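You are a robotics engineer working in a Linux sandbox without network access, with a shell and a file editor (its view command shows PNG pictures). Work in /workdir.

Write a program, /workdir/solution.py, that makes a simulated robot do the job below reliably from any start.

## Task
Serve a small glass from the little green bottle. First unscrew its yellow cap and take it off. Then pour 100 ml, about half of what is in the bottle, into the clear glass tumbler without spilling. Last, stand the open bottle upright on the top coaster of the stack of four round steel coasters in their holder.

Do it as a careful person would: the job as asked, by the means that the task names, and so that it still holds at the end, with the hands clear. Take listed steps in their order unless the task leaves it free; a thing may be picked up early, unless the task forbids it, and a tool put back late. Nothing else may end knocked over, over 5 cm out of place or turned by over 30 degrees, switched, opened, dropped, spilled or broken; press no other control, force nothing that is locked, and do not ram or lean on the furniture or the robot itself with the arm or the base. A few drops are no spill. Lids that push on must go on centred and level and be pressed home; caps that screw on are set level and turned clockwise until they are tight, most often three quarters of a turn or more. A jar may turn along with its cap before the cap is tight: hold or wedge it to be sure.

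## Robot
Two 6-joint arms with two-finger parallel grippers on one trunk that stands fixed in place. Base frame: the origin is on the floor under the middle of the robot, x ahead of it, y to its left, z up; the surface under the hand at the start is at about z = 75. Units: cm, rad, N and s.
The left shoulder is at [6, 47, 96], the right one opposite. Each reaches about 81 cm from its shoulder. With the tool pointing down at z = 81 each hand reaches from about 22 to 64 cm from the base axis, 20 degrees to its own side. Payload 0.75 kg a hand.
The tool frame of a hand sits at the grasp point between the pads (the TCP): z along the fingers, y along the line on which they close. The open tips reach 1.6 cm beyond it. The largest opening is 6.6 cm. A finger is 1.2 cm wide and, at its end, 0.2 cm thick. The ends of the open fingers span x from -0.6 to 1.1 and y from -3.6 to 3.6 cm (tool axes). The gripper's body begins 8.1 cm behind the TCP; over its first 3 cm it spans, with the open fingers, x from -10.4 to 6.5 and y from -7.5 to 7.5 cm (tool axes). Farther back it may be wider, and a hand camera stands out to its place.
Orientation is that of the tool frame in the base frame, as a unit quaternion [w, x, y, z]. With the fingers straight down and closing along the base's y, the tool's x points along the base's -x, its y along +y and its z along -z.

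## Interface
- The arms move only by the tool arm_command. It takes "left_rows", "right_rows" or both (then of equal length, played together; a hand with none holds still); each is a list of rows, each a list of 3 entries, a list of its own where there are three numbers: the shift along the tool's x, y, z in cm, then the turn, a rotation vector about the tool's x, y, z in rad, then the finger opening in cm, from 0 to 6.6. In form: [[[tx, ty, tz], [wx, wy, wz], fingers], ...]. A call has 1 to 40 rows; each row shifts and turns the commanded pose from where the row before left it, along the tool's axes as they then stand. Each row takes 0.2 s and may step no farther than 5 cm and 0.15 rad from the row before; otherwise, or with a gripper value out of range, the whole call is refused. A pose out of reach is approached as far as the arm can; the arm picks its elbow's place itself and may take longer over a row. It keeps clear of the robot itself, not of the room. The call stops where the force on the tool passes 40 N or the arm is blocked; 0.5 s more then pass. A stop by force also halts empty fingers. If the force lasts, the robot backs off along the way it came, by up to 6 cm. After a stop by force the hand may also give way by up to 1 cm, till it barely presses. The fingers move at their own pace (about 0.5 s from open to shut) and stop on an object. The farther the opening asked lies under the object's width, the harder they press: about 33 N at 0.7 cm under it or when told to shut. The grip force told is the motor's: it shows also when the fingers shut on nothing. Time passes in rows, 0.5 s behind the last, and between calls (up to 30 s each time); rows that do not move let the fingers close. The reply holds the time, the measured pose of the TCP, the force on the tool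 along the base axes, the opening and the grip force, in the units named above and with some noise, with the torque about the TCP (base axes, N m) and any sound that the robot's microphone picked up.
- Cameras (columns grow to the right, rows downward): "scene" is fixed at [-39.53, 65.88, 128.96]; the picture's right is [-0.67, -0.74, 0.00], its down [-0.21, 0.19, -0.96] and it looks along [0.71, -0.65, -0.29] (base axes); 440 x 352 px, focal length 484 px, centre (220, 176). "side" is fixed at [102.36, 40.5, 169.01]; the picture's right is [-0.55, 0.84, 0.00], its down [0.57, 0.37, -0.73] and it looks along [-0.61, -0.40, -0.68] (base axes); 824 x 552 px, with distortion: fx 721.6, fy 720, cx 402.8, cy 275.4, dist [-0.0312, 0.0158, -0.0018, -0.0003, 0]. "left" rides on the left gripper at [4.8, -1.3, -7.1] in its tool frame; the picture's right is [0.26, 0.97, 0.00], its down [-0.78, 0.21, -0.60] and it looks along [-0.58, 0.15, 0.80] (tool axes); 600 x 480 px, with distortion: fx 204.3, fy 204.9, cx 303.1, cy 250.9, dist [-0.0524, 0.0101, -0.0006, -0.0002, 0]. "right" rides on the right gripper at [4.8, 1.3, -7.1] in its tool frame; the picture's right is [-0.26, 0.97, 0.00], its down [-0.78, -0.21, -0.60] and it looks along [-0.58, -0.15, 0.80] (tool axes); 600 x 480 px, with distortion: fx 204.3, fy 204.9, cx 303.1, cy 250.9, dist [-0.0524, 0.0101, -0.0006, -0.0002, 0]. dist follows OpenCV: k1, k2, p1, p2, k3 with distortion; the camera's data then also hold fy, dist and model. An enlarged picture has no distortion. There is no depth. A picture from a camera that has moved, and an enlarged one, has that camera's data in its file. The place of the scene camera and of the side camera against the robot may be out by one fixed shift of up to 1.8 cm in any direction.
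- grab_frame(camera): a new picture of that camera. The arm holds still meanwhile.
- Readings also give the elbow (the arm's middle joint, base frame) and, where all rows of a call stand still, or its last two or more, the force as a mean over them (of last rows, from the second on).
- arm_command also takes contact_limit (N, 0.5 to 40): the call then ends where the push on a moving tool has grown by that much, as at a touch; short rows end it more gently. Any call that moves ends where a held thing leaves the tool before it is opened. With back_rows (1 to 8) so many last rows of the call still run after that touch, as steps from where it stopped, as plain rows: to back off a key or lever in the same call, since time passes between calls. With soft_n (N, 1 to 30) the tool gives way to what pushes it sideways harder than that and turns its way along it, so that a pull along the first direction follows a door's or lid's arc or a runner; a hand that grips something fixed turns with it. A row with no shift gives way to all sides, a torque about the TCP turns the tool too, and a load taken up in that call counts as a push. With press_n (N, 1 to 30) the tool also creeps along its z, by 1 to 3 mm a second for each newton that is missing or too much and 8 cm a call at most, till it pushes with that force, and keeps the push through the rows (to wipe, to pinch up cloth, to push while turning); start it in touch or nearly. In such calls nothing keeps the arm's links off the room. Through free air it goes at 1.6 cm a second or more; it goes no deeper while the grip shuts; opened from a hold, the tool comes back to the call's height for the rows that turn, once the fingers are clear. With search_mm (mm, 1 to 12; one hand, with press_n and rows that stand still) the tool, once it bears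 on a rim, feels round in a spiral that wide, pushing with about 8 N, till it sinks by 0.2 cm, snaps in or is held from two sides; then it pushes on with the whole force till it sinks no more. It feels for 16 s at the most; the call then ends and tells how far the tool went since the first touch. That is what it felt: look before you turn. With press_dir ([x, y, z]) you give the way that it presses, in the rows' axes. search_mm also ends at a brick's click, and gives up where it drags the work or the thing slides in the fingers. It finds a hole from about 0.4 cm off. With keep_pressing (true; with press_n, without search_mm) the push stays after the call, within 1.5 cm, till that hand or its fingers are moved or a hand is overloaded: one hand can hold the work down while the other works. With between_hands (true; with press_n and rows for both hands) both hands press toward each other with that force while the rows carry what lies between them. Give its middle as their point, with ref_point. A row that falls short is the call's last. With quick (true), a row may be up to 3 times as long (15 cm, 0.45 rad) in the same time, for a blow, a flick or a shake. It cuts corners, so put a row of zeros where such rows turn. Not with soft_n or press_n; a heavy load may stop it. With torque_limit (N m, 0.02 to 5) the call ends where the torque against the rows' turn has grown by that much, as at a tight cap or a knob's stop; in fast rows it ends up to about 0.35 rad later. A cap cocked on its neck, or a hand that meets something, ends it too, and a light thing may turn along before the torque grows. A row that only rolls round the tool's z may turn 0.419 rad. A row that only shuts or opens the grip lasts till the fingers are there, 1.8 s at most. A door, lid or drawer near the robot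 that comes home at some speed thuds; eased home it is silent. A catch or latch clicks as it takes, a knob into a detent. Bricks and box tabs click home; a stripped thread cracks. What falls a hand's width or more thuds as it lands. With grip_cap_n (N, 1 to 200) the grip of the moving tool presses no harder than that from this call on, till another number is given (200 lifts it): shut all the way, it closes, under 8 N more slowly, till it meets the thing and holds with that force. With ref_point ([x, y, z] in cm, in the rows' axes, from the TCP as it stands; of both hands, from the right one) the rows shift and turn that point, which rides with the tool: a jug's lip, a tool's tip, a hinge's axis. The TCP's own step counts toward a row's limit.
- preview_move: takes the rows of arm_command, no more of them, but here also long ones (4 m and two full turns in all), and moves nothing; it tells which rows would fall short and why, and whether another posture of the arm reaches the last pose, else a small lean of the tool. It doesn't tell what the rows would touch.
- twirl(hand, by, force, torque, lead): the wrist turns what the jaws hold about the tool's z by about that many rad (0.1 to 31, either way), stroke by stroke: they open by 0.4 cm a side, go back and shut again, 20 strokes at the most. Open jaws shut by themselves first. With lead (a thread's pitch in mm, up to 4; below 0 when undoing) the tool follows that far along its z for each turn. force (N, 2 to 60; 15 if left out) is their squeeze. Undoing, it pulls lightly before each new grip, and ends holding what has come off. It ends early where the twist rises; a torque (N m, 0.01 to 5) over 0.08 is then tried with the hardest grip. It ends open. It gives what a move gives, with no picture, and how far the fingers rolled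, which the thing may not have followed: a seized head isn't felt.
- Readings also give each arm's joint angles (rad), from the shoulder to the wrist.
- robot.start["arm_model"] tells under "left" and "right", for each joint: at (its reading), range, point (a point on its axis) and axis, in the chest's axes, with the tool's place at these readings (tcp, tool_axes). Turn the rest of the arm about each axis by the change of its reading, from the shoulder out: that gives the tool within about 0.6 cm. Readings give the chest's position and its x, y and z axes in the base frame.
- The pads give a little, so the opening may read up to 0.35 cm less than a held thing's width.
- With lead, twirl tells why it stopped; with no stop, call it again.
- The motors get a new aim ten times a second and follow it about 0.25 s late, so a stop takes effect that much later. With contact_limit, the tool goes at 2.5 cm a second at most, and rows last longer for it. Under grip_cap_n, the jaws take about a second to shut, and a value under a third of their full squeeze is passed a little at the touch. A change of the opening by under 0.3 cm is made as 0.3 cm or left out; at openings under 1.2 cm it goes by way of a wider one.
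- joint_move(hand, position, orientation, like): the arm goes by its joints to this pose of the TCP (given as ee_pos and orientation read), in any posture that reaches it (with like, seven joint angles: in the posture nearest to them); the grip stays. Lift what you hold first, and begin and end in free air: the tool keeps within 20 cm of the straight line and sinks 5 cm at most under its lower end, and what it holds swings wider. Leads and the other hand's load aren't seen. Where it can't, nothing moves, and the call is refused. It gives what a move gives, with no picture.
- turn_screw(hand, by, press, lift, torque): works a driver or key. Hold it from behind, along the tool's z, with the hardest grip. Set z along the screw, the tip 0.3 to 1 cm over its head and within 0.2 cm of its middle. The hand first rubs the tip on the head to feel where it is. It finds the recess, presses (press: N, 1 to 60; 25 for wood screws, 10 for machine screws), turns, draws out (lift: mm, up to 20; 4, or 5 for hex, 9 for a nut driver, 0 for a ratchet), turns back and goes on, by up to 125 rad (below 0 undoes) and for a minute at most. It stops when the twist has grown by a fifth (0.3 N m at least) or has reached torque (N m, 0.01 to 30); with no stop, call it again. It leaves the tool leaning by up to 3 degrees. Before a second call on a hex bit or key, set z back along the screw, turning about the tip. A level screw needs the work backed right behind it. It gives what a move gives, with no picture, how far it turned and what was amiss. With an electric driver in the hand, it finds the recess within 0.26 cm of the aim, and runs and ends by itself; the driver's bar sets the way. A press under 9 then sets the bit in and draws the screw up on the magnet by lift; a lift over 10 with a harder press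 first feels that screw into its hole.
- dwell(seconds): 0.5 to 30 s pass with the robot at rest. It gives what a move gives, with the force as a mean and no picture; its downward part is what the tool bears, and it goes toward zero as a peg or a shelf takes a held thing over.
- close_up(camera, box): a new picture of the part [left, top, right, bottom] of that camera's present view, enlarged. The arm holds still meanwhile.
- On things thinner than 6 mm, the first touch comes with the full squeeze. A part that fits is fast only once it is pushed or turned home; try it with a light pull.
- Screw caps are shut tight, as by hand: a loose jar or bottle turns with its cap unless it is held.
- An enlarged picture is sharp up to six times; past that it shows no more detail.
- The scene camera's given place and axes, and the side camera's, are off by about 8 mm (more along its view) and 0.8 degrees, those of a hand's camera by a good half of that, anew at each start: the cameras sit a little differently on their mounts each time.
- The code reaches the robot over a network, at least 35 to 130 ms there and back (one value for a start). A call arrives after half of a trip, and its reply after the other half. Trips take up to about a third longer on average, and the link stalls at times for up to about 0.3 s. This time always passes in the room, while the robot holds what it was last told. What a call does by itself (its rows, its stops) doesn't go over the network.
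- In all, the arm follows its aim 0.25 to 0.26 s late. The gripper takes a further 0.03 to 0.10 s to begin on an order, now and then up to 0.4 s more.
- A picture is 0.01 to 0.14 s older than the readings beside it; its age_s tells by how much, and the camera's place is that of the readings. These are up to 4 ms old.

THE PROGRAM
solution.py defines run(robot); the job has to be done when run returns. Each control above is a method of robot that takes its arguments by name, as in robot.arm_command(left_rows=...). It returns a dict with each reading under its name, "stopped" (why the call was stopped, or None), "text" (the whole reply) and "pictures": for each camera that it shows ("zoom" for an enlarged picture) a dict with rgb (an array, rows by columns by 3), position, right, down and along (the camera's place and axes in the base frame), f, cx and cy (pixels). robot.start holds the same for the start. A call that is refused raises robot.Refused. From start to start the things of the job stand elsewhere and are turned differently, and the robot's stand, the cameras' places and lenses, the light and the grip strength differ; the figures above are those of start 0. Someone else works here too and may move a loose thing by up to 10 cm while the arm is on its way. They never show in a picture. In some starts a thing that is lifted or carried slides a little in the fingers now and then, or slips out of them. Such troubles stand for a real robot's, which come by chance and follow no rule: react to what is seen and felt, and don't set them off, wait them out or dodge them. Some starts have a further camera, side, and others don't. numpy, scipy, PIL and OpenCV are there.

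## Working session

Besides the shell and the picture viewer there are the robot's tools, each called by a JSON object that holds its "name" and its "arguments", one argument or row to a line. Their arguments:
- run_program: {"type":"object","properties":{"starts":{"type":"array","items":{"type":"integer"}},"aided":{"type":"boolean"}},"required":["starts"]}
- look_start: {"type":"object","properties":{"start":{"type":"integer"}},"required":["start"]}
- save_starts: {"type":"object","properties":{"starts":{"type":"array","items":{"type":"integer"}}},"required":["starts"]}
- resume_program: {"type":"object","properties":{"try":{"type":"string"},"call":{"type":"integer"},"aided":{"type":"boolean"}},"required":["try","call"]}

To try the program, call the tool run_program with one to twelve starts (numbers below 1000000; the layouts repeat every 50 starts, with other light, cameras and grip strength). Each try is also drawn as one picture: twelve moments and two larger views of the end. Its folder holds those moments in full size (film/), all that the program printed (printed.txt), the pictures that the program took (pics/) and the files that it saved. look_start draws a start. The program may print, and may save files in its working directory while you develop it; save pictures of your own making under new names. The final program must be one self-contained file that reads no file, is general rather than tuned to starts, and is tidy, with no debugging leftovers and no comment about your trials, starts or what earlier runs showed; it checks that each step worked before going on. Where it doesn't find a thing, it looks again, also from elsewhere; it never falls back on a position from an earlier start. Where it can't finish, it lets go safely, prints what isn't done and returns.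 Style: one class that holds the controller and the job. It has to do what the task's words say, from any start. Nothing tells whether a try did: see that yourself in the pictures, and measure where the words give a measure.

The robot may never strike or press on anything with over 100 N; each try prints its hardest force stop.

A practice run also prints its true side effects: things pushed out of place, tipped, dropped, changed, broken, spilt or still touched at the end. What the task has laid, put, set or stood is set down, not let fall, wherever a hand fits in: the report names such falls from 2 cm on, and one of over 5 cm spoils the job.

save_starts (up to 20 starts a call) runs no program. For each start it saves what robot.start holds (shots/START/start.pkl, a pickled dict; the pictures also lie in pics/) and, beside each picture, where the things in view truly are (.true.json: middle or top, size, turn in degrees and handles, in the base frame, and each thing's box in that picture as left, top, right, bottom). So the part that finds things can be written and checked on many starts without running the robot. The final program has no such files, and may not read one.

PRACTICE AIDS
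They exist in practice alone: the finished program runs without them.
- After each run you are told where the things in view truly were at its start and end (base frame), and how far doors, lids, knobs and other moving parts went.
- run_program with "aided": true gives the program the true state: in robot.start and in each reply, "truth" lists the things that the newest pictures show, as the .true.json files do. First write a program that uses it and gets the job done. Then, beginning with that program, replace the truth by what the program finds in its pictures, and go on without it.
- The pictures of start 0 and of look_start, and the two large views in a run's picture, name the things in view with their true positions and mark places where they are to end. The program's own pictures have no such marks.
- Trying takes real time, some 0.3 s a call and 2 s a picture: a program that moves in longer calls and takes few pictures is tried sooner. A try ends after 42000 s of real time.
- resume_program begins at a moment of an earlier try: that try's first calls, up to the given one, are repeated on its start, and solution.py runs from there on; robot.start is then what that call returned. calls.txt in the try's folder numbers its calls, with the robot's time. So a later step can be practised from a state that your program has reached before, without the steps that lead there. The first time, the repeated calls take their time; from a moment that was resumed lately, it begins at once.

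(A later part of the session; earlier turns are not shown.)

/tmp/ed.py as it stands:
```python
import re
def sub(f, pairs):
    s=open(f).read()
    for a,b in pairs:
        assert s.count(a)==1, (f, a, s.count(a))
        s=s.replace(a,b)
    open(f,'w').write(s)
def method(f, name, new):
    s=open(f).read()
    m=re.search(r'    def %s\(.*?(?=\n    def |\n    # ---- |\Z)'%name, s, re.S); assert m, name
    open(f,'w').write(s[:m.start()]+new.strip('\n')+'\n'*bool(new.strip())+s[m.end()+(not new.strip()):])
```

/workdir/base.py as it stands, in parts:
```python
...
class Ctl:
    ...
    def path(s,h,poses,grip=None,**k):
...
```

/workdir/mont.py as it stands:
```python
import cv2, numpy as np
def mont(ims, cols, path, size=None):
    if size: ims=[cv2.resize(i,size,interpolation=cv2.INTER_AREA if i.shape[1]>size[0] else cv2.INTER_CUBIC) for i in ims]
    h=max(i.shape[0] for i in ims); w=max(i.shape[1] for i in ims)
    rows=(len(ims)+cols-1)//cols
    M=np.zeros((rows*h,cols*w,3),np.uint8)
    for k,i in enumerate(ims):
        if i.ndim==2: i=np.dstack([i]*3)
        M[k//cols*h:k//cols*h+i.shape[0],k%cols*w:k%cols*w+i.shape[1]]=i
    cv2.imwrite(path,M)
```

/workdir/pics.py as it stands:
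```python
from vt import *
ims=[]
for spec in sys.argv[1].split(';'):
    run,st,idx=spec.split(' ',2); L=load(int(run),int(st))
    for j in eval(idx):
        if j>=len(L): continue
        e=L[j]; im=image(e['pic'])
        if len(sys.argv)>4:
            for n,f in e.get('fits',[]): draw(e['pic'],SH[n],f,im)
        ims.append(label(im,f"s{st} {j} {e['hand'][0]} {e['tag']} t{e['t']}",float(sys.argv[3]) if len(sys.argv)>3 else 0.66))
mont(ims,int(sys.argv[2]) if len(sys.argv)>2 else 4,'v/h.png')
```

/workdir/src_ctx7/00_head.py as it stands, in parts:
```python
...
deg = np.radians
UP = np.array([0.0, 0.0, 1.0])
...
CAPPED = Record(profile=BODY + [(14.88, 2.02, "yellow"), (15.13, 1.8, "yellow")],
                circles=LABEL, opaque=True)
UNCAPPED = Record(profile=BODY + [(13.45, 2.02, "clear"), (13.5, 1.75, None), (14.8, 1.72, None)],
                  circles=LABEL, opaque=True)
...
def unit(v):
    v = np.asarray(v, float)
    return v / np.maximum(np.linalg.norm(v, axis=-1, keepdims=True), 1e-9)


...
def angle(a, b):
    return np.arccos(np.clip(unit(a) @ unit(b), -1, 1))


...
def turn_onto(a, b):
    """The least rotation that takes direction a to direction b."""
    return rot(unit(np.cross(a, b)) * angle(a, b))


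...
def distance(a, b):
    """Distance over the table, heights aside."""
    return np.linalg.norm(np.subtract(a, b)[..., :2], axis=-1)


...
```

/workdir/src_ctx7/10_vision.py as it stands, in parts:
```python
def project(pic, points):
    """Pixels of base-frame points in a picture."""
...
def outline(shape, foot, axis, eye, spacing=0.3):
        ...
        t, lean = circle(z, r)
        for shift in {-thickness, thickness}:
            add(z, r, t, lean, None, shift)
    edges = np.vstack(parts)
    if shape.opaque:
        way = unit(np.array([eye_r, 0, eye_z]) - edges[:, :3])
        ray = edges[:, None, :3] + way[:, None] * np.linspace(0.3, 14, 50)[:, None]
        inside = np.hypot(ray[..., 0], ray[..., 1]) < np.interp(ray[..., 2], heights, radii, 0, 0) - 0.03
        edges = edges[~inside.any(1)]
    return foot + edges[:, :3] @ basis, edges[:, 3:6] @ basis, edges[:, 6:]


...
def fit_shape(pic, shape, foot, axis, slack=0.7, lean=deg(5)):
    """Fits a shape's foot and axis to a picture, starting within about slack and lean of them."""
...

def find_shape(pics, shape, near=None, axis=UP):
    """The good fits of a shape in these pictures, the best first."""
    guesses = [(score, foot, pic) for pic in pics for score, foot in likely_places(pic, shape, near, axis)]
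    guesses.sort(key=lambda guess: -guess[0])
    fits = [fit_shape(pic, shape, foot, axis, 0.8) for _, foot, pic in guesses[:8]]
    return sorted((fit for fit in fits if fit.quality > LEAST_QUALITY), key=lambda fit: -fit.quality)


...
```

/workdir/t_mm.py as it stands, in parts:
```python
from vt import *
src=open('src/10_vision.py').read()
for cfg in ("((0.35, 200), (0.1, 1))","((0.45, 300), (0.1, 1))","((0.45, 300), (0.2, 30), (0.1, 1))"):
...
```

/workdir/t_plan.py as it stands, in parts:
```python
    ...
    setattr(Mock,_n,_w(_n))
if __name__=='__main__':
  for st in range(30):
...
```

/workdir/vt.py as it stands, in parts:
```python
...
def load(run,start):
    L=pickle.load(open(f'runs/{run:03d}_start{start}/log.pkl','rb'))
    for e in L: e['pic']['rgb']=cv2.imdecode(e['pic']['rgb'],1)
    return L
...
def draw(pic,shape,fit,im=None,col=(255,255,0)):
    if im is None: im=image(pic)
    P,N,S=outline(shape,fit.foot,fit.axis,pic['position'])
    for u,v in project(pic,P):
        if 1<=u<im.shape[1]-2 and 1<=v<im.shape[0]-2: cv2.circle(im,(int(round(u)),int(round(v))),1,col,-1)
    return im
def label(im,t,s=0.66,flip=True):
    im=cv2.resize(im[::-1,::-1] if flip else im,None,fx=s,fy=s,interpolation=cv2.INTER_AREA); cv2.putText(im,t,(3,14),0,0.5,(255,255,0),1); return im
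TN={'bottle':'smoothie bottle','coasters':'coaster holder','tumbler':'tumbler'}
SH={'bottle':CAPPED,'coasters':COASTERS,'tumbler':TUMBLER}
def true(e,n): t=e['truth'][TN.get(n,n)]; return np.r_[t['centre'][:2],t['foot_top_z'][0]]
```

```bash
cd /workdir && sed -n '/60.4\|REGRIP/,/UNSCREW/p' runs/023_start2/notes.txt | head -14 | cut -c1-400; tail -12 runs/023_start2/notes.txt | cut -c1-700; python3 pics.py "23 2 [21,22,23,24]" 4 0.6 fit; grep -n "" runs/023_start2/calls.txt | sed -n 50,75p | cut -c1-200
```

```text
[63.6 w141 p21] REGRIP  L [37.08 -5.68 82.77] [ 1.01  1.58  0.04 -0.83 -0.01] helper [ 27.87 -19.4  107.97] B[36.2, -5.9, 82.4] tilt 0
[70.6 w154 p22]  see r bottle q0.56 e[ 0.3   0.   -0.65] a1.7 0.43
[74.6 w163 p23]  see r bottle q0.64 e[0.71 1.3  0.08] a7.1 0.55 0.39
[78.8 w173 p23]  fingers right 2.8 3.78 at [36.51 -4.47 90.18] moved [-0.21  0.17 -0.02] B[36.2, -5.8, 82.4] tilt 0 lid [36.2, -5.8, 89.4]
[78.8 w173 p23] GRIP_CAP  L [37.12 -5.51 82.76] [ 1.01  1.59  0.04 -0.83 -0.01] helper [36.51 -4.47 90.18] B[36.2, -5.8, 82.4] tilt 0
[82.3 w182 p23] STOP arm_command stopped in row 14 (right hand): the held thing left the tool; the commanded pose is now the measured one ['t: 82.3', "right joints allow a turn about the tool's z of: [1.222, -4.712]", 'stopped in row 14 (right hand): the held thing left the tool; the commanded pose is now the measured one'] [-0.7, 0.6, 0.8] [-6.2, -7.7, -2.2]
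[97.3 w221 p23]  fingers right 5.2 5.21 at [36.68 -4.52 91.77] moved [-0.06 -0.09 -0.33] B[36.8, -5.3, 82.7] tilt 12 lid [36.6, -3.9, 89.5]
[99.0 w225 p23] UNSCREW False L [37.65 -5.16 82.73] [ 1.01  1.59  0.03 -0.83 -0.03] helper [36.31 -4.85 97.04] B[36.8, -5.3, 82.7] tilt 12
[150.9 w375 p37] REGRIP  L [37.77 -6.63 80.47] [ 1.    1.48  0.03 -0.49  0.  ] helper [ 45.4  -26.25 108.82] B[37.0, -6.9, 82.4] tilt 0
[152.9 w381 p38]  grip h5.49 [-0.9  -0.   -0.43]  5.15
[154.6 w386 p39]  grip h5.52 [-0.9   0.01 -0.43]  5.15
[154.6 w386 p39] CARRY  L [39.11 -6.85 82.78] [ 0.97  1.46 -0.   -0.43  0.02] helper [ 45.41 -26.26 108.8 ] B[38.4, -7.1, 84.7] tilt 1
[160.7 w400 p39]  lower left [39.11 -6.85 82.78] [39.16 -7.15 80.48] [-3.3, 2.2, -0.1]
[160.7 w400 p39] STAND_AT  L [39.16 -7.15 80.48] [ 1.03  1.43 -0.01 -0.49  0.03] helper [ 45.44 -26.26 108.75] B[38.4, -7.5, 82.4] tilt 0
[336.1 w1356 p124]  see r coasters q0.54 e[-0.13 -0.34 -0.26] a2.8
[336.1 w1356 p124] WATCH  L [46.01 19.48 85.82] [ 0.6   2.04 -0.63 -0.67  0.31] helper [38.72  3.08 99.47] B[45.5, 18.7, 87.9] tilt 2
[336.1 w1358 p125]  cmp coasters q0.66 dplace [ 0.37  0.76 -0.01] daxis 0.8 tilt 1.9 mid [-0.44 -0.13 10.63] true (array([-0.5, -0.2, 12.9]), 2)
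[338.4 w1362 p126]  cmp coasters q0.66 dplace [0.03 0.09 0.  ] daxis 0.3 tilt 0.3 mid [ 0.03  0.03 10.28] true (array([-0.1,  0. , 12.5]), 0)
[340.3 w1366 p127]  cmp coasters q0.61 dplace [0.01 0.02 0.  ] daxis 0.2 tilt 0.4 mid [ 0.11 -0.02  9.86] true (array([ 0. , -0.1, 12.1]), 0)
[345.4 w1375 p127]  lower left [46.35 19.66 84.22] [46.48 19.4  83.39] [1.5, -1.7, -0.9]
[345.4 w1376 p128]  cmp coasters q0.60 dplace [ 0.09  0.14 -0.12] daxis 1.0 tilt 0.5 mid [-0.1  -0.46  8.32] true (array([-0.1, -0.4, 10.4]), 0)
[346.9 w1378 p128]  fingers left 6.6 6.6 at [46.4  19.45 83.26] moved [-0.08  0.05 -0.13] B[45.9, 18.6, 85.5] tilt 0 lid [39.6, -7.2, 75.7]
[351.6 w1383 p128] STOP arm_command None ['t: 351.6', "left hand out of reach, approached as far as the arm can: row 6 (row 6: the arm can't take that pose from this posture; short by 0.3 cm and 0.017 rad)", "left joints allow a turn about the tool's z of: [3.84, -2.967]"] [1.1, -2.0, -10.3] [-2.1, -3.7, 2.8]
[352.3 w1384 p128] STOP arm_command None ['t: 352.3', "left hand out of reach, approached as far as the arm can: row 1 (row 1: the arm can't take that pose from this posture; short by 2.8 cm and 0.105 rad)", "left joints allow a turn about the tool's z of: [4.363, -3.316]"] [-0.6, -0.5, -10.1] [-2.6, -2.5, 2.1]
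[354.7 w1386 p128] LET_GO  L [ 28.    19.03 108.62] [-0.21  1.84  0.25  0.88 -0.41] helper [38.68  3.06 98.98] B[45.9, 18.6, 85.5] tilt 0
[354.7 w1387 p129] STAND_ON_COASTERS  L [ 28.    19.03 108.62] [-0.21  1.84  0.25  0.88 -0.41] helper [38.68  3.06 98.98] B[45.9, 18.6, 85.5] tilt 0
50:50 70.7 s close_up
51:51 72.3 s arm_command
52:52 73.1 s arm_command
53:53 73.8 s arm_command
54:54 74.6 s arm_command
55:55 74.7 s close_up
56:56 76.5 s arm_command
57:57 77.3 s arm_command
58:58 78.8 s arm_command
59:59 82.3 s arm_command
60:60 90.8 s arm_command
61:61 93.8 s arm_command
62:62 95.0 s arm_command
63:63 95.9 s arm_command
64:64 97.3 s arm_command
65:65 99.0 s arm_command
66:66 107.5 s arm_command
67:67 112.9 s arm_command
68:68 113.0 s close_up
69:69 115.3 s arm_command
70:70 116.0 s arm_command
71:71 117.0 s arm_command
72:72 117.8 s arm_command
73:73 117.8 s close_up
74:74 119.5 s arm_command
75:75 121.7 s arm_command
```

View /workdir/v/h.png

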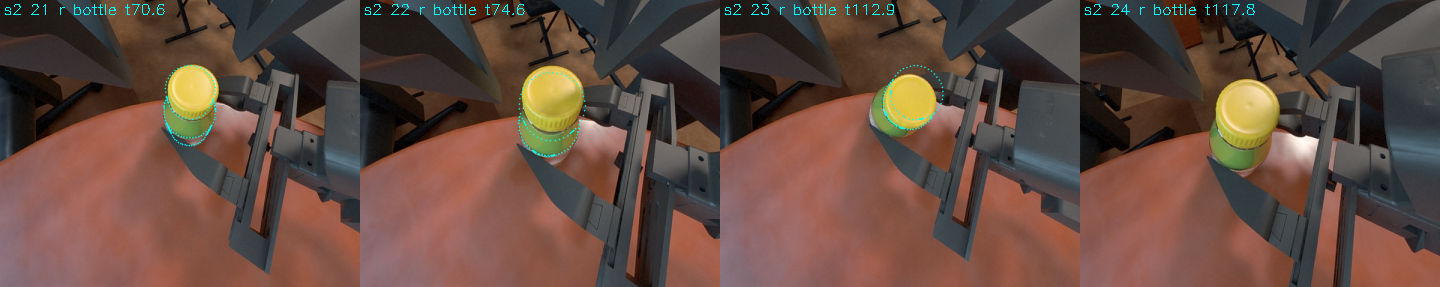

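```bash
cd /workdir && python3 pics.py "23 2 [21,22]" 2 1.3 fit; grep -h -B3 "fingers.* 2.8 " runs/02[0-3]_start*/notes.txt | grep -E "see|2.8 " | cut -c1-170
```

```text
[56.0 w127 p20]  see r bottle q0.71 e[-0.28 -0.14 -0.67] a2.2
[57.7 w131 p21]  see r bottle q0.59 e[-0.08 -0.2  -0.35] a1.5 0.41
[63.0 w141 p21]  fingers right 2.8 3.93 at [33.63 -2.31 89.73] moved [ 0.14 -0.15  0.  ] B[33.5, -2.1, 82.4] tilt 1 lid [33.5, -2.0, 89.4]
[44.6 w102 p18]  see l bottle q0.72 e[ 0.43  0.19 -0.03] a4.6 0.41
[46.3 w106 p19]  see l bottle q0.58 e[-0.05  0.44 -0.16] a1.7
[50.8 w115 p19]  fingers left 2.8 3.94 at [34.29  2.57 90.19] moved [0.21 0.22 0.01] B[34.4, 2.0, 82.4] tilt 0 lid [34.3, 2.0, 89.4]
[51.3 w112 p23]  see l bottle q0.63 e[-0.24 -0.32  0.05] a4.5 0.59
[53.0 w116 p24]  see l bottle q0.63 e[-0.51 -0.3  -0.02] a3.4
[56.1 w123 p24]  fingers left 2.8 3.87 at [36.82  5.17 90.3 ] moved [ 0.12  0.13 -0.09] B[37.1, 5.5, 82.4] tilt 0 lid [37.1, 5.4, 89.4]
[61.7 w122 p25]  see r bottle q0.49 e[ 0.13  0.01 -0.37] a3.3 0.42
[63.3 w125 p26]  see r bottle q0.48 e[0.08 0.31 0.44] a5.0
[66.3 w130 p26]  fingers right 2.8 3.92 at [35.63 -4.01 90.42] moved [ 0.    0.   -0.08] B[35.6, -4.1, 82.5] tilt 2 lid [35.5, -3.9, 89.5]
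[42.5 w84 p18]  see r bottle q0.74 e[-0.57 -0.45 -0.26] a4.3 0.58
[44.2 w88 p19]  see r bottle q0.62 e[-0.44 -0.27  0.07] a4.3
[47.3 w94 p19]  fingers right 2.8 3.86 at [33.68 -9.72 90.29] moved [ 0.24 -0.19 -0.06] B[34.0, -9.5, 82.4] tilt 1 lid [33.9, -9.5, 89.4]
[63.4 w141 p25]  see l bottle q0.62 e[-0.76 -0.75 -0.37] a1.9 0.58
[65.1 w144 p26]  see l bottle q0.61 e[-0.55 -0.52 -0.12] a2.6 0.38
[68.3 w149 p26]  fingers left 2.8 3.91 at [39.09  5.85 90.19] moved [ 0.12  0.14 -0.17] B[39.4, 6.4, 82.4] tilt 1 lid [39.3, 6.3, 89.4]
[61.4 w127 p20]  see r bottle q0.51 e[ 0.13 -0.19  0.08] a3.4
[64.6 w135 p21]  see r bottle q0.62 e[0.26 0.03 0.38] a4.1
[68.4 w142 p21]  fingers right 2.8 3.88 at [32.31 -4.85 90.6 ] moved [ 0.08 -0.15 -0.1 ] B[32.3, -4.7, 82.4] tilt 0 lid [32.3, -4.7, 89.4]
[110.3 w220 p37]  see l bottle q0.56 e[-0.5  -0.48 -0.09] a1.0
[114.5 w228 p37]  fingers left 2.8 3.93 at [40.75  5.51 90.17] moved [ 0.25  0.34 -0.03] B[41.1, 5.7, 82.4] tilt 1 lid [41.1, 5.7, 89.4]
[43.7 w93 p18]  see r bottle q0.73 e[-0.58 -0.43 -0.2 ] a4.5 0.56
[47.8 w100 p19]  see r bottle q0.65 e[-0.46 -0.21  0.19] a4.4 0.65
[51.7 w109 p19]  fingers right 2.8 3.88 at [33.71 -9.86 90.31] moved [ 0.2  -0.27 -0.1 ] B[34.0, -9.4, 82.4] tilt 0 lid [34.0, -9.5, 89.4]
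[67.4 w168 p22]  see l bottle q0.59 e[-0.5  -0.64 -0.29] a0.4 0.50
[69.2 w174 p23]  see l bottle q0.51 e[-0.57 -0.42 -0.2 ] a1.2
[74.9 w190 p23]  fingers left 2.8 3.86 at [39.38  5.63 90.28] moved [ 0.27  0.24 -0.04] B[39.5, 6.0, 82.4] tilt 0 lid [39.5, 6.0, 89.4]
[127.2 w338 p48]  see r bottle q0.54 e[ 0.1  -0.44 -0.61] a0.6 0.45
[129.8 w344 p49]  see r bottle q0.57 e[-0.07  0.17  0.1 ] a2.5
[132.9 w350 p49]  fingers right 2.8 3.94 at [36.59 -5.8  90.58] moved [ 0.04  0.03 -0.03] B[36.6, -5.8, 82.4] tilt 0 lid [36.6, -5.8, 89.4]
[76.0 w163 p27]  see r bottle q0.54 e[ 0.16  0.23 -0.71] a1.4 0.45
[77.8 w168 p28]  see r bottle q0.58 e[-0.01  0.62 -0.02] a1.8 0.39
[82.5 w179 p28]  fingers right 2.8 3.92 at [34.96 -4.74 90.26] moved [ 0.25 -0.07  0.01] B[34.9, -5.3, 82.4] tilt 0 lid [34.9, -5.3, 89.4]
[53.9 w114 p20]  see r bottle q0.57 e[ 0.58 -0.77 -0.8 ] a4.4
[55.5 w119 p21]  see r bottle q0.56 e[-0.08 -0.59 -0.22] a2.0
[59.4 w129 p21]  fingers right 2.8 3.9 at [40.02 -9.34 90.28] moved [ 0.27 -0.21  0.16] B[40.0, -8.7, 82.4] tilt 1 lid [39.9, -8.6, 89.4]
[54.8 w126 p20]  see r bottle q0.76 e[-0.58 -0.46 -0.16] a4.4 0.50
[57.3 w132 p21]  see r bottle q0.63 e[-0.44 -0.28  0.12] a4.5 0.53
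[60.4 w140 p21]  fingers right 2.8 3.86 at [33.65 -9.81 90.35] moved [ 0.36 -0.2  -0.05] B[33.9, -9.6, 82.4] tilt 1 lid [33.8, -9.6, 89.4]
[105.5 w277 p37]  see l bottle q0.69 e[0.31 0.32 0.01] a2.9 0.39
[109.5 w286 p38]  see l bottle q0.56 e[-0.04  0.39 -0.21] a2.0 0.41
[113.6 w295 p38]  fingers left 2.8 3.91 at [40.05  5.89 89.97] moved [0.09 0.14 0.04] B[40.1, 5.3, 82.4] tilt 0 lid [40.1, 5.3, 89.4]
[75.8 w162 p24]  see r bottle q0.52 e[ 0.03 -0.25  0.08] a3.0
[78.1 w169 p25]  see r bottle q0.65 e[ 0.13 -0.12  0.24] a2.8
[82.1 w178 p25]  fingers right 2.8 3.88 at [32.83 -4.18 90.37] moved [ 0.16 -0.06 -0.06] B[32.8, -4.0, 82.4] tilt 0 lid [32.8, -4.0, 89.4]
[71.5 w154 p22]  see r bottle q0.63 e[ 0.8   1.24 -0.34] a7.8 0.44
[74.1 w160 p23]  see r bottle q0.52 e[-0.08  0.08  0.26] a0.9
[78.7 w170 p23]  fingers right 2.8 3.92 at [35.75 -5.58 90.61] moved [ 0.03 -0.04  0.  ] B[35.7, -5.7, 82.4] tilt 1 lid [35.7, -5.6, 89.4]
[70.6 w154 p22]  see r bottle q0.56 e[ 0.3   0.   -0.65] a1.7 0.43
[74.6 w163 p23]  see r bottle q0.64 e[0.71 1.3  0.08] a7.1 0.55 0.39
[78.8 w173 p23]  fingers right 2.8 3.78 at [36.51 -4.47 90.18] moved [-0.21  0.17 -0.02] B[36.2, -5.8, 82.4] tilt 0 lid [36.2, -5.8, 89.4]
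[178.7 w438 p42]  see r bottle q0.59 e[0.36 0.28 0.01] a0.7 0.46
[181.9 w446 p43]  see r bottle q0.55 e[0.32 0.44 0.01] a1.2
[185.0 w454 p43]  fingers right 2.8 3.94 at [38.65 -6.99 90.44] moved [-0.24  0.12 -0.05] B[38.6, -7.5, 82.4] tilt 1 lid [38.7, -7.5, 89.4]
[56.5 w116 p20]  see r bottle q0.73 e[-0.55 -0.38 -0.21] a4.6 0.55
[59.1 w121 p21]  see r bottle q0.65 e[-0.45 -0.21  0.17] a4.4
[62.2 w127 p21]  fingers right 2.8 3.86 at [33.7  -9.68 90.56] moved [ 0.24 -0.17 -0.05] B[33.9, -9.5, 82.4] tilt 0 lid [33.9, -9.6, 89.4]
```

View /workdir/v/h.png

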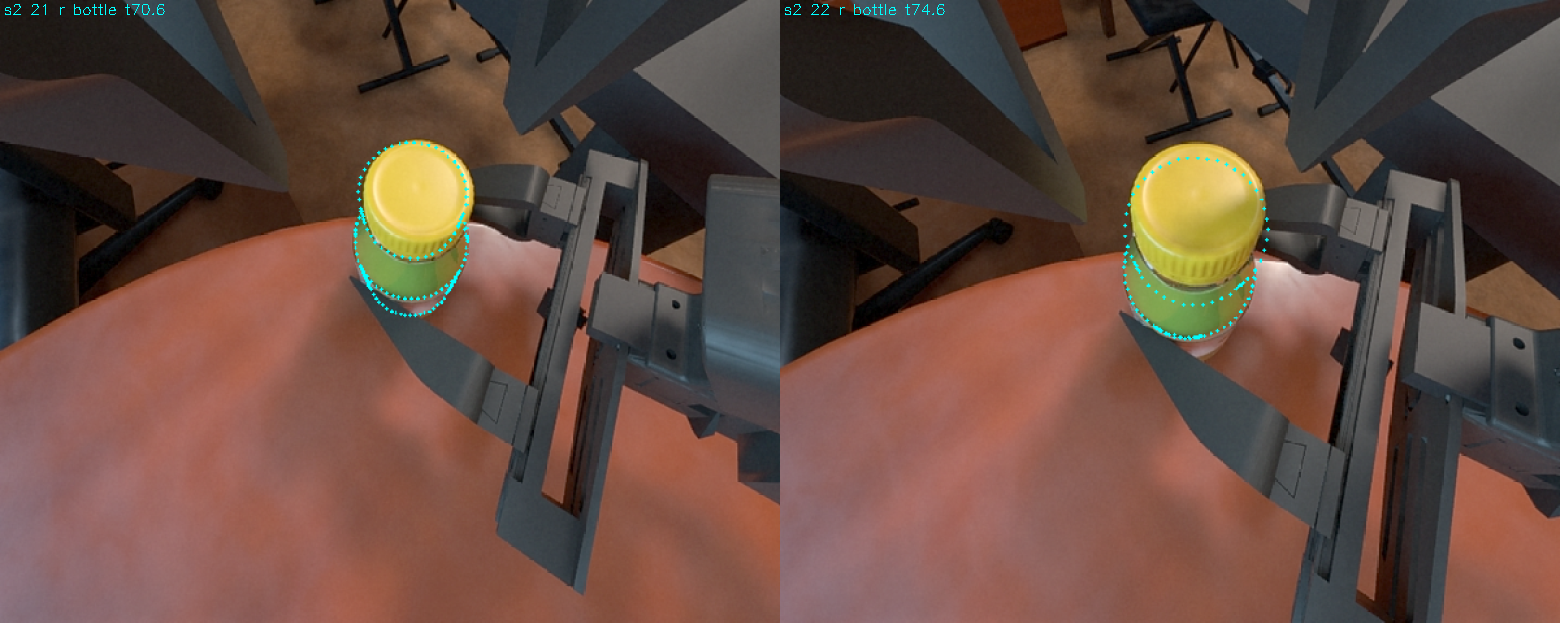

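```bash
cd /workdir && cat > t_cap.py <<'EOF'
from vt import *
import os
if not os.path.exists('v/capviews.pkl'):
    E=[]
    for d in sorted(glob.glob('runs/02[0-3]_start*')+glob.glob('runs/01[5-7]_start*')):
        if not os.path.exists(d+'/log.pkl'): continue
        L=pickle.load(open(d+'/log.pkl','rb'))
        for i,e in enumerate(L):
            if e['tag']=='bottle' and e['pose'][e['hand']][1][2,2]<-0.95 and e.get('fits'):
                e['pic']['rgb']=cv2.imdecode(e['pic']['rgb'],1); e['id']=d[5:]+f':{i}'; E.append(e)
    pickle.dump(E,open('v/capviews.pkl','wb'))
E=pickle.load(open('v/capviews.pkl','rb'))
LID=Record(profile=[(0.0,2.02,'yellow'),(1.83,2.02,'yellow'),(2.08,1.8,'yellow')],circles=[],opaque=True)
if __name__=='__main__':
  ims=[]
  for e in E:
    f=e['fits'][0][1]; pic=e['pic']
    c=fit_shape(pic,LID,f.foot+13.05*f.axis,f.axis,0.6,deg(3))
    top=c.foot+1.25*c.axis; tr=np.array(e['truth']['lid']['centre']) if 'lid' in e['truth'] else np.nan
    print(e['id'],f'q{f.quality:.2f} {c.quality:.2f}','whole',f.foot+14.3*f.axis-tr,'cap',top-tr,'axis',np.degrees(f.axis[:2]),np.degrees(c.axis[:2]))
    im=draw(pic,LID,c); u,v=project(pic,top).astype(int); im=im[max(0,v-110):v+110,max(0,u-110):u+110]
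    ims.append(label(cv2.resize(im,(160,160)),e['id'][1:].replace('_start',' '),1))
  mont(ims,10,'v/h.png')
EOF
python3 t_cap.py
```

```text
016_start0:17 q0.48 0.74 whole [-0.37 -0.27 -0.29] cap [-0.24 -0.03  0.21] axis [ 2.18 -1.89] [ 1.08 -0.58]
016_start0:18 q0.67 0.80 whole [-0.03 -0.16  0.14] cap [-0.04 -0.16  0.14] axis [3.11 0.51] [3.36 0.81]
016_start15:17 q0.54 0.63 whole [ 0.03 -0.39 -0.63] cap [-0.07 -0.14  0.02] axis [1.17 0.3 ] [1.11 1.07]
016_start15:18 q0.55 0.82 whole [-0.11 -0.04  0.01] cap [-0.11 -0.02  0.03] axis [0.49 2.65] [2.15 3.05]
016_start25:17 q0.61 0.74 whole [-0.1   0.45 -0.46] cap [ 0.11  0.38 -0.05] axis [-0.4  -1.15] [-0.32 -0.57]
016_start25:18 q0.63 0.77 whole [0.29 0.31 0.1 ] cap [ 0.12  0.4  -0.15] axis [ 4.36 -3.01] [ 5.95 -3.71]
016_start8:22 q0.61 0.49 whole [-1.12 -1.02 -0.07] cap [-0.6  -0.75 -1.25] axis [ 6.49 -0.12] [ 7.28 -0.6 ]
016_start8:23 q0.63 0.80 whole [-0.37 -0.7  -0.27] cap [-0.33 -0.71 -0.21] axis [1.43 4.39] [1.91 5.36]
017_start3:24 q0.65 0.68 whole [-0.82  0.07 -0.34] cap [-0.75  0.09 -0.21] axis [1.96 0.7 ] [ 2.12 -0.85]
017_start3:25 q0.57 0.80 whole [-0.45  0.13 -0.05] cap [-0.43  0.11 -0.02] axis [2.36 2.12] [2.8  0.75]
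017_start7:17 q0.74 0.76 whole [-1.01 -0.02 -0.32] cap [-0.94  0.04 -0.11] axis [ 3.08 -3.09] [ 3.58 -1.85]
017_start7:18 q0.65 0.85 whole [-0.66  0.02  0.03] cap [-0.65  0.04  0.06] axis [ 3.46 -2.78] [ 4.68 -2.06]
020_start10:19 q0.71 0.71 whole [-0.06 -0.45 -0.76] cap [ 0.08 -0.27 -0.24] axis [-1.58  1.47] [-3.02  3.04]
020_start10:20 q0.59 0.71 whole [-0.02 -0.38 -0.45] cap [ 0.01 -0.22 -0.24] axis [-0.9   1.14] [0.27 1.67]
020_start14:17 q0.72 0.79 whole [-0.13  0.41 -0.17] cap [-0.3   0.47 -0.45] axis [ 4.29 -1.67] [ 5.31 -2.46]
020_start14:18 q0.58 0.76 whole [-0.18  0.45 -0.25] cap [-0.16  0.45 -0.23] axis [ 1.71 -0.2 ] [2.6  0.09]
020_start16:22 q0.63 0.82 whole [-0.71 -0.72 -0.01] cap [-0.69 -0.75  0.06] axis [3.37 2.92] [4.2  3.84]
020_start16:23 q0.63 0.84 whole [-0.61 -0.53 -0.13] cap [-0.58 -0.53 -0.09] axis [1.4  3.14] [2.41 2.33]
020_start24:24 q0.49 0.66 whole [ 0.1  -0.63 -0.64] cap [ 0.03 -0.34  0.01] axis [0.9  3.17] [0.76 3.8 ]
020_start24:25 q0.48 0.77 whole [ 0.17 -0.19  0.11] cap [ 0.2  -0.13  0.17] axis [0.14 5.04] [-0.32  5.86]
020_start7:17 q0.74 0.74 whole [-1.    0.01 -0.36] cap [-0.93  0.09 -0.11] axis [ 2.96 -3.17] [ 3.9  -2.03]
020_start7:18 q0.62 0.84 whole [-0.66 -0.07 -0.03] cap [-0.62 -0.02  0.06] axis [ 3.19 -2.87] [ 4.17 -2.04]
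020_start8:24 q0.62 0.73 whole [-0.57 -1.01 -0.43] cap [-0.48 -0.98 -0.23] axis [-0.67  1.81] [0.57 1.22]
020_start8:25 q0.61 0.74 whole [-0.42 -0.71 -0.24] cap [-0.39 -0.71 -0.21] axis [-0.37  2.61] [0.74 1.35]
021_start0:19 q0.51 0.73 whole [-0.28 -0.07  0.05] cap [-0.23  0.02  0.21] axis [ 3.28 -0.93] [2.83 0.44]
021_start0:20 q0.62 0.81 whole [-0.02 -0.05  0.27] cap [-0.06 -0.09  0.19] axis [3.95 1.14] [4.33 1.65]
021_start1:35 q0.65 0.72 whole [-0.27 -0.47 -0.05] cap [-0.32 -0.48 -0.13] axis [1.36 0.29] [2.44 0.08]
021_start1:36 q0.56 0.72 whole [-0.43 -0.39 -0.19] cap [-0.35 -0.38 -0.08] axis [-1.02  0.23] [-0.75  1.1 ]
021_start7:17 q0.73 0.72 whole [-1.03  0.03 -0.3 ] cap [-0.98  0.1  -0.09] axis [ 3.14 -3.19] [ 4.26 -2.17]
021_start7:18 q0.65 0.85 whole [-0.69 -0.03  0.08] cap [-0.67  0.    0.13] axis [ 3.46 -2.77] [ 4.24 -1.77]
021_start9:40 q0.73 0.84 whole [ 0.04  0.62 -0.05] cap [ 0.03  0.62 -0.1 ] axis [ 2.89 -2.3 ] [ 3.04 -2.47]
022_start1:21 q0.59 0.71 whole [-0.46 -0.61 -0.39] cap [-0.37 -0.54 -0.21] axis [-0.31 -0.23] [1.25 0.08]
022_start1:22 q0.51 0.72 whole [-0.49 -0.45 -0.3 ] cap [-0.38 -0.44 -0.15] axis [-1.06  0.48] [-0.56  1.22]
022_start15:47 q0.54 0.64 whole [ 0.02 -0.37 -0.71] cap [-0.07 -0.1  -0.14] axis [ 0.48 -0.41] [0.08 0.6 ]
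022_start15:48 q0.57 0.86 whole [-0.11  0.02 -0.02] cap [-0.11  0.03 -0.01] axis [0.72 2.38] [2.04 2.4 ]
022_start16:26 q0.54 0.67 whole [-0.06  0.39 -0.81] cap [-0.14  0.61 -0.15] axis [ 0.83 -1.12] [1.14 0.04]
022_start16:27 q0.58 0.86 whole [-0.15  0.52 -0.12] cap [-0.18  0.49 -0.18] axis [0.55 1.68] [1.87 1.79]
022_start19:19 q0.57 0.73 whole [-0.01 -1.02 -0.8 ] cap [-0.15 -0.83 -0.34] axis [4.02 1.7 ] [3.78 3.15]
022_start19:20 q0.56 0.82 whole [-0.17 -0.67 -0.31] cap [-0.11 -0.64 -0.22] axis [1.42 1.38] [2.31 1.75]
022_start7:19 q0.76 0.76 whole [-1.01 -0.   -0.26] cap [-0.96  0.06 -0.08] axis [ 3.04 -3.23] [ 3.92 -2.02]
022_start7:20 q0.63 0.84 whole [-0.67 -0.08  0.01] cap [-0.65 -0.05  0.07] axis [ 3.47 -2.93] [ 4.23 -1.97]
022_start9:36 q0.69 0.70 whole [ 0.02  0.6  -0.19] cap [ 0.03  0.6  -0.19] axis [ 2.04 -2.02] [ 1.73 -1.52]
022_start9:37 q0.56 0.73 whole [-0.06  0.53 -0.31] cap [-0.01  0.53 -0.24] axis [ 0.24 -1.97] [ 0.92 -1.24]
023_start0:23 q0.52 0.77 whole [-0.3  -0.12  0.04] cap [-0.23 -0.03  0.21] axis [ 2.78 -1.09] [1.89 0.38]
023_start0:24 q0.65 0.79 whole [-0.07 -0.14  0.13] cap [-0.06 -0.15  0.15] axis [2.79 0.39] [3.36 0.84]
023_start15:21 q0.63 0.78 whole [ 0.26  0.34 -0.45] cap [0.01 0.03 0.18] axis [3.98 6.66] [4.63 6.04]
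023_start15:22 q0.52 0.77 whole [-0.08  0.02  0.17] cap [-0.04  0.07  0.23] axis [-0.07  0.87] [-0.07  1.29]
023_start2:21 q0.56 0.77 whole [ 0.19  0.21 -0.74] cap [ 0.1   0.42 -0.15] axis [ 0.76 -1.52] [ 0.74 -0.4 ]
023_start2:22 q0.64 0.86 whole [ 0.46  0.94 -0.16] cap [ 0.1   0.48 -0.08] axis [3.97 5.83] [4.39 5.99]
023_start2:23 q0.62 0.57 whole [-0.64  0.26  0.04] cap [-0.09  0.42 -1.33] axis [3.78 7.88] [3.81 8.1 ]
023_start2:41 q0.59 0.75 whole [ 0.2   0.36 -0.09] cap [ 0.17  0.39 -0.12] axis [ 0.41 -0.55] [1.23 1.1 ]
023_start2:42 q0.55 0.79 whole [ 0.17  0.47 -0.09] cap [ 0.13  0.45 -0.15] axis [0.68 0.94] [1.84 1.29]
023_start7:19 q0.73 0.75 whole [-1.01  0.08 -0.31] cap [-0.97  0.15 -0.12] axis [ 3.22 -3.25] [ 4.15 -2.11]
023_start7:20 q0.65 0.86 whole [-0.68 -0.03  0.05] cap [-0.66 -0.01  0.09] axis [ 3.46 -2.72] [ 4.36 -1.95]
```

View /workdir/v/h.png

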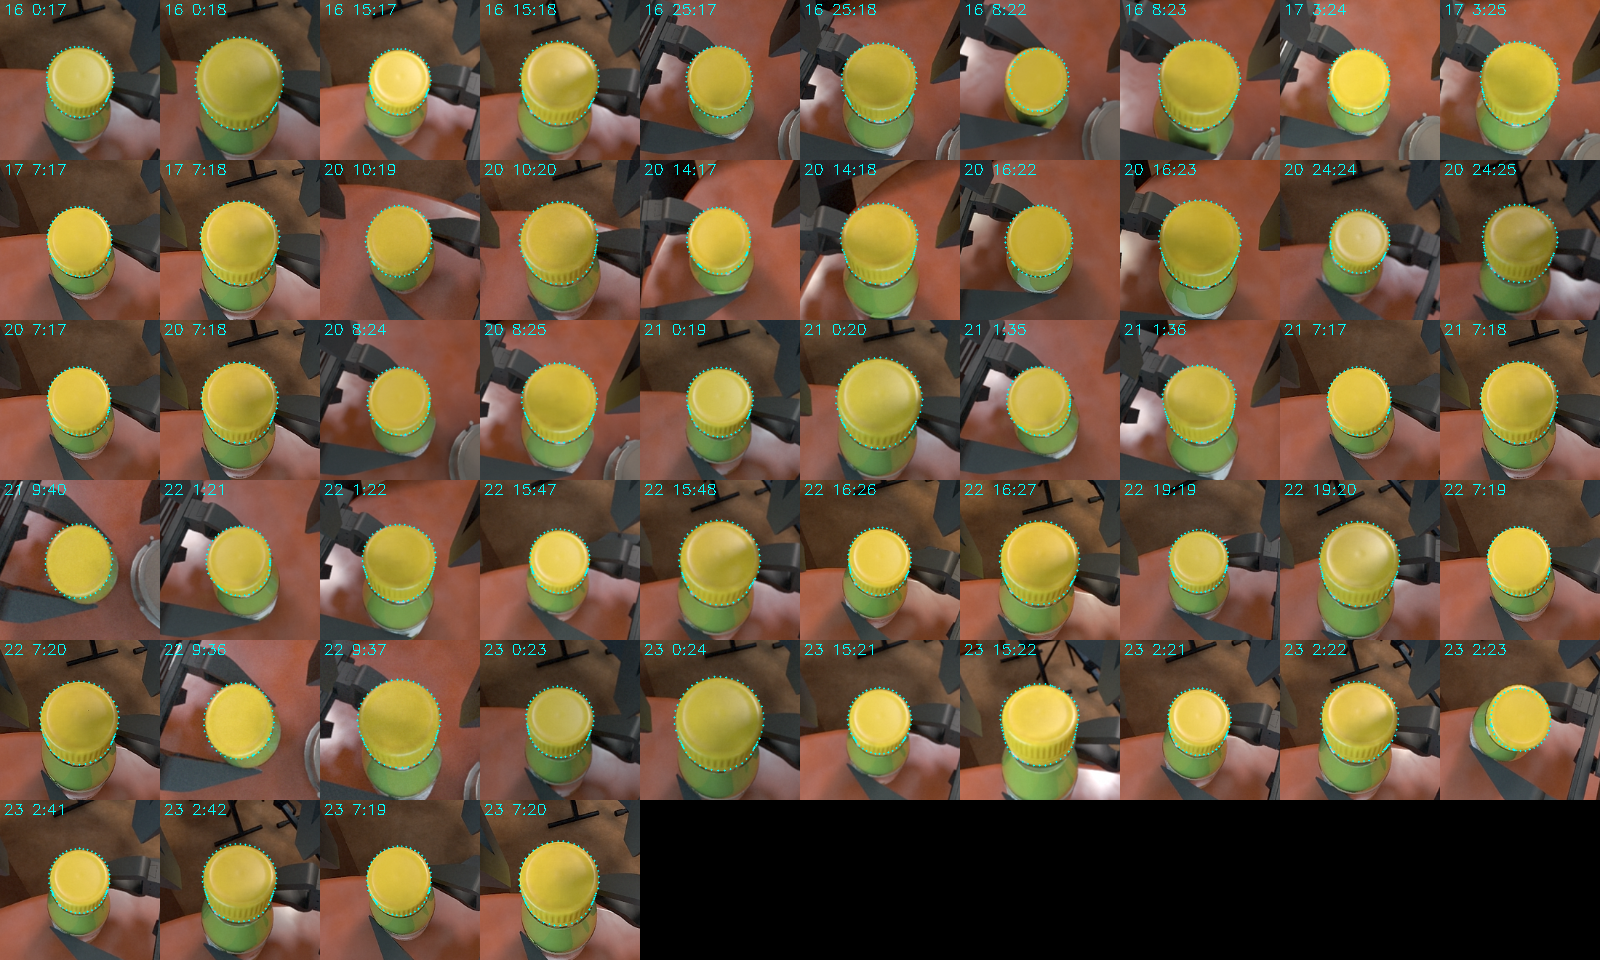

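```bash
cd /workdir && cat > t_cap2.py <<'EOF'
from t_cap import *
import vt
src=open('src/10_vision.py').read()
def variant(cell):
    g=dict(vars(vt)); s=src
    if cell: s=s.replace("    return foot + edges[:, :3] @ basis,", """    rays = unit(edges[:, :3] - [eye_r, 0, eye_z]) * np.linalg.norm(eye - foot - heights[-1] / 2 * axis)
    crowded = np.tril(np.linalg.norm(rays[:, None] - rays, axis=2) < %f * spacing, -1)
    keep=np.ones(len(edges),bool)
    for i in range(len(edges)): keep[i]=not (crowded[i]&keep).any()
    edges = edges[keep]
    return foot + edges[:, :3] @ basis,"""%cell)
    exec(s,g); return g
res={}
for cell in (0,0.6,0.9):
    g=variant(cell); rows=[]
    for e in E:
        pic=e['pic']; t=np.array(e['truth']['smoothie bottle']['centre']); near=e['places']['bottle']
        fits=[f for f in g['find_shape']([pic],CAPPED,near) if angle(f.axis,UP)<deg(10)]
        f0=e['fits'][0][1]; c=fit_shape(pic,LID,f0.foot+13.05*f0.axis,f0.axis,0.6,deg(3)); top=c.foot+1.25*c.axis
        if not fits: rows.append(np.full(8,np.nan)); continue
        f=fits[0]; f2=g['fit_shape'](pic,CAPPED,top-14.3*UP,UP,0.3,deg(3))
        rows.append(np.r_[np.degrees(f.axis[:2]),np.linalg.norm(f.foot+14.3*f.axis-top),f.quality,np.degrees(f2.axis[:2]),np.linalg.norm(f2.foot+14.3*f2.axis-top),f2.quality])
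    res[cell]=R=np.array(rows)
    pairs=[(i,i+1) for i in range(len(E)-1) if E[i]['id'].split(':')[0]==E[i+1]['id'].split(':')[0] and int(E[i]['id'].split(':')[1])+1==int(E[i+1]['id'].split(':')[1]) and E[i+1]['id']!='023_start2:23']
    for o in (0,4):
        d=np.array([np.linalg.norm(R[i,o:o+2]-R[j,o:o+2]) for i,j in pairs]); print(cell,o,'axis diff',np.sort(d).round(1)[[len(d)//2,-4,-3,-2,-1]],'capmiss',np.sort(R[:,o+2])[[27,-5,-4,-3,-2,-1]],'q',np.sort(R[:,o+3])[[0,1,2,27]])
EOF
python3 t_cap2.py
```

```text
0 0 axis diff [2.  5.1 6.8 7.1 8. ] capmiss [0.14 0.7  0.71 0.74 1.32 1.49] q [0.48 0.48 0.49 0.62]
0 4 axis diff [1.3 2.9 3.1 4.9 6.5] capmiss [0.15 0.7  0.72 0.74 1.14 1.35] q [0.42 0.43 0.43 0.59]
0.6 0 axis diff [1.3 2.2 2.2 2.6 2.8] capmiss [0.08 0.32 0.52 0.89 0.92 1.25] q [0.49 0.5  0.52 0.63]
0.6 4 axis diff [1.3 2.2 2.5 2.6 2.7] capmiss [0.08 0.3  0.33 0.41 0.53 1.25] q [0.4  0.41 0.48 0.63]
0.9 0 axis diff [1.2 1.8 2.1 2.7 2.7] capmiss [0.1  0.29 0.31 0.31 0.89 1.27] q [0.5  0.56 0.57 0.68]
0.9 4 axis diff [1.1 2.2 2.5 3.  5.7] capmiss [0.09 0.33 0.33 0.5  1.06 1.17] q [0.43 0.44 0.44 0.67]
```

```bash
cd /workdir && cat > /tmp/e2.py <<'EOF'
import sys; sys.path.insert(0,'/tmp')
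from ed import *
sub('src/10_vision.py',[
('''        edges = edges[~inside.any(1)]
''','''        edges, way = edges[~inside.any(1)], way[~inside.any(1)]
        # Edges that lie over one another in the picture count once.
        cells = np.round(way * np.hypot(eye_r, eye_z - heights[-1] / 2) / (CELL * spacing))
        edges = edges[np.unique(cells, axis=0, return_index=True)[1]]
''')])
EOF
python3 /tmp/e2.py
cat > t_cap3.py <<'EOF'
import builtins,sys
builtins.CELL=1.0
from t_cap import *
for cell in (1e-3,1.0,1.3):
    builtins.CELL=cell; rows=[]
    for e in E:
        pic=e['pic']; near=e['places']['bottle']
        fits=[f for f in find_shape([pic],CAPPED,near) if angle(f.axis,UP)<deg(10)]
        f0=e['fits'][0][1]; builtins.CELL=1e-3; c=fit_shape(pic,LID,f0.foot+13.05*f0.axis,f0.axis,0.6,deg(3)); top=c.foot+1.25*c.axis; builtins.CELL=cell
        if not fits: rows.append(np.full(4,np.nan)); continue
        f=fits[0]; rows.append(np.r_[np.degrees(f.axis[:2]),np.linalg.norm(f.foot+14.3*f.axis-top),f.quality])
    R=np.array(rows)
    pairs=[(i,i+1) for i in range(len(E)-1) if E[i]['id'].split(':')[0]==E[i+1]['id'].split(':')[0] and int(E[i]['id'].split(':')[1])+1==int(E[i+1]['id'].split(':')[1]) and E[i+1]['id']!='023_start2:23']
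    d=np.array([np.linalg.norm(R[i,:2]-R[j,:2]) for i,j in pairs]); print(cell,'axis diff',np.sort(d).round(1)[[len(d)//2,-4,-3,-2,-1]],'capmiss',np.sort(R[:,2])[[27,-5,-4,-3,-2,-1]],[E[i]['id'] for i in np.argsort(R[:,2])[-4:]],'q',np.sort(R[:,3])[[0,1,2,27]])
# other views
for run,st in ((23,0),(23,2),(22,16),(22,15),(22,9)):
    L=load(run,st); out={}
    for e in L:
        for n,f in e.get('fits',[]):
            if n=='tumbler' or e['tag'] in('survey','gauge','refit') or (n=='coasters' and e['tag']=='cmp') or e['pose'][e['hand']][1][2,2]<-0.95: continue
            sh=SH[n] if n!='bottle' or e['truth']['lid']['centre'][2]>88 and distance(e['truth']['lid']['centre'],e['truth']['smoothie bottle']['centre'])<2 else UNCAPPED
            r=[]
            for cell in (1e-3,1.0):
                builtins.CELL=cell; g=fit_shape(e['pic'],sh,f.foot+0.3,f.axis,0.8); r.append(g)
            out.setdefault(n+e['tag'],[]).append((r[0].quality,r[1].quality,np.linalg.norm(r[0].foot-r[1].foot),np.degrees(angle(r[0].axis,r[1].axis))))
    for k,v in out.items(): print(run,st,k,len(v),np.mean(v,0),np.max(v,0)[2:])
EOF
python3 t_cap3.py
```

```text
0.001 axis diff [1.8 3.4 4.  4.6 5.6] capmiss [0.08 0.68 0.74 0.74 1.12 1.41] ['022_start16:26', '020_start24:24', '016_start8:22', '023_start2:23'] q [0.44 0.5  0.51 0.62]
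1.0 axis diff [1.2 2.2 2.9 3.  3. ] capmiss [0.08 0.55 0.76 0.87 0.94 1.03] ['022_start15:47', '020_start24:24', '016_start8:22', '023_start2:23'] q [0.5  0.52 0.54 0.64]
1.3 axis diff [1.4 1.9 2.1 2.1 2.8] capmiss [0.08 0.26 0.31 0.5  0.89 1.22] ['020_start16:22', '020_start10:19', '016_start8:22', '023_start2:23'] q [0.48 0.52 0.56 0.67]
23 0 bottlebottle 8 [0.63 0.65 0.05 0.41] [0.23 1.84]
23 0 bottlecmp 7 [0.59 0.6  0.07 0.72] [0.41 3.44]
23 0 coasterscoasters 1 [0.48 0.47 0.02 0.1 ] [0.02 0.1 ]
23 2 bottlebottle 12 [0.62 0.63 0.03 0.21] [0.23 1.36]
23 2 bottlecmp 7 [0.63 0.63 0.02 0.09] [0.03 0.16]
23 2 coasterscoasters 1 [0.54 0.53 0.02 0.16] [0.02 0.16]
22 16 bottlebottle 8 [0.68 0.7  0.01 0.06] [0.02 0.16]
22 16 bottlecmp 7 [0.59 0.6  0.04 0.34] [0.12 1.77]
22 16 coasterscoasters 1 [0.47 0.48 0.11 0.38] [0.11 0.38]
22 15 bottlebottle 10 [0.62 0.63 0.01 0.09] [0.02 0.2 ]
22 15 bottlecmp 7 [0.54 0.54 0.05 0.42] [0.12 1.49]
22 15 coasterscoasters 1 [0.49 0.47 0.06 0.08] [0.06 0.08]
22 9 bottlebottle 16 [0.63 0.64 0.02 0.3 ] [0.15 3.7 ]
22 9 bottlecmp 7 [0.6  0.6  0.04 0.25] [0.11 0.52]
22 9 coasterscoasters 1 [0.52 0.52 0.19 0.44] [0.19 0.44]
```

```bash
cd /workdir && cat > t_sv.py <<'EOF'
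import builtins,sys
builtins.CELL=1.3
from vt import *
for run,st in ((23,0),(23,2),(23,7),(22,16),(22,15),(22,9),(22,1),(22,19),(20,10),(20,24)):
    L=load(run,st); S=[e for e in L[:12] if e['tag']=='survey' and e['box']]
    for hand in ('left','right'):
        es=[e for e in S if e['hand']==hand]; pics=[e['pic'] for e in es]; p=es[0]['pose'][hand][0]; line=f'{run} {st} {hand[0]}'
        for n in ('bottle','coasters'):
            for cell in (1e-3,1.3):
                builtins.CELL=cell; good=[0];bad=[0]
                for f in find_shape(pics,SH[n]):
                    place=p+turn_onto(f.axis,UP)@(f.foot-p)
                    if abs(place[2]-75)<2.5 and angle(f.axis,UP)<deg(10): (good if distance(place,true(es[-1],n))<4 else bad).append(f.quality)
                line+=f' | {n[0]} {max(good):.2f} {max(bad):.2f}'
        print(line,flush=True)
EOF
time python3 t_sv.py
```

```text
23 0 l | b 0.67 0.00 | b 0.65 0.00 | c 0.84 0.00 | c 0.84 0.47
23 0 r | b 0.71 0.00 | b 0.73 0.00 | c 0.57 0.00 | c 0.59 0.00
23 2 l | b 0.59 0.00 | b 0.62 0.00 | c 0.82 0.00 | c 0.83 0.00
23 2 r | b 0.68 0.00 | b 0.73 0.00 | c 0.40 0.46 | c 0.00 0.54
23 7 l | b 0.72 0.00 | b 0.73 0.00 | c 0.82 0.00 | c 0.82 0.00
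23 7 r | b 0.73 0.00 | b 0.74 0.00 | c 0.68 0.00 | c 0.68 0.00
22 16 l | b 0.73 0.00 | b 0.69 0.00 | c 0.86 0.00 | c 0.86 0.00
22 16 r | b 0.71 0.00 | b 0.70 0.00 | c 0.00 0.00 | c 0.00 0.00
22 15 l | b 0.66 0.00 | b 0.67 0.00 | c 0.84 0.00 | c 0.84 0.00
22 15 r | b 0.71 0.00 | b 0.73 0.00 | c 0.48 0.00 | c 0.52 0.00
22 9 l | b 0.65 0.00 | b 0.70 0.00 | c 0.73 0.00 | c 0.75 0.00
22 9 r | b 0.70 0.00 | b 0.72 0.00 | c 0.60 0.00 | c 0.63 0.00
22 1 l | b 0.68 0.00 | b 0.72 0.00 | c 0.75 0.00 | c 0.76 0.00
22 1 r | b 0.68 0.00 | b 0.71 0.44 | c 0.53 0.00 | c 0.57 0.00
22 19 l | b 0.70 0.00 | b 0.72 0.00 | c 0.81 0.46 | c 0.80 0.49
22 19 r | b 0.65 0.00 | b 0.64 0.00 | c 0.61 0.41 | c 0.60 0.00
20 10 l | b 0.65 0.00 | b 0.67 0.42 | c 0.81 0.00 | c 0.81 0.57
20 10 r | b 0.67 0.00 | b 0.69 0.00 | c 0.60 0.00 | c 0.61 0.00
20 24 l | b 0.63 0.00 | b 0.65 0.00 | c 0.86 0.00 | c 0.84 0.44
20 24 r | b 0.68 0.00 | b 0.69 0.00 | c 0.00 0.00 | c 0.00 0.48
real	3m14.121s
user	3m10.204s
sys	0m0.284s
```

```bash
cd /workdir && python3 pics.py "23 7 [71,73,77,89,99];23 0 [76,78,82,94,100];23 15 [72,76,84,96,108];23 2 [90,92,100,112,120]" 5 0.52
```

```text
(no output)
```

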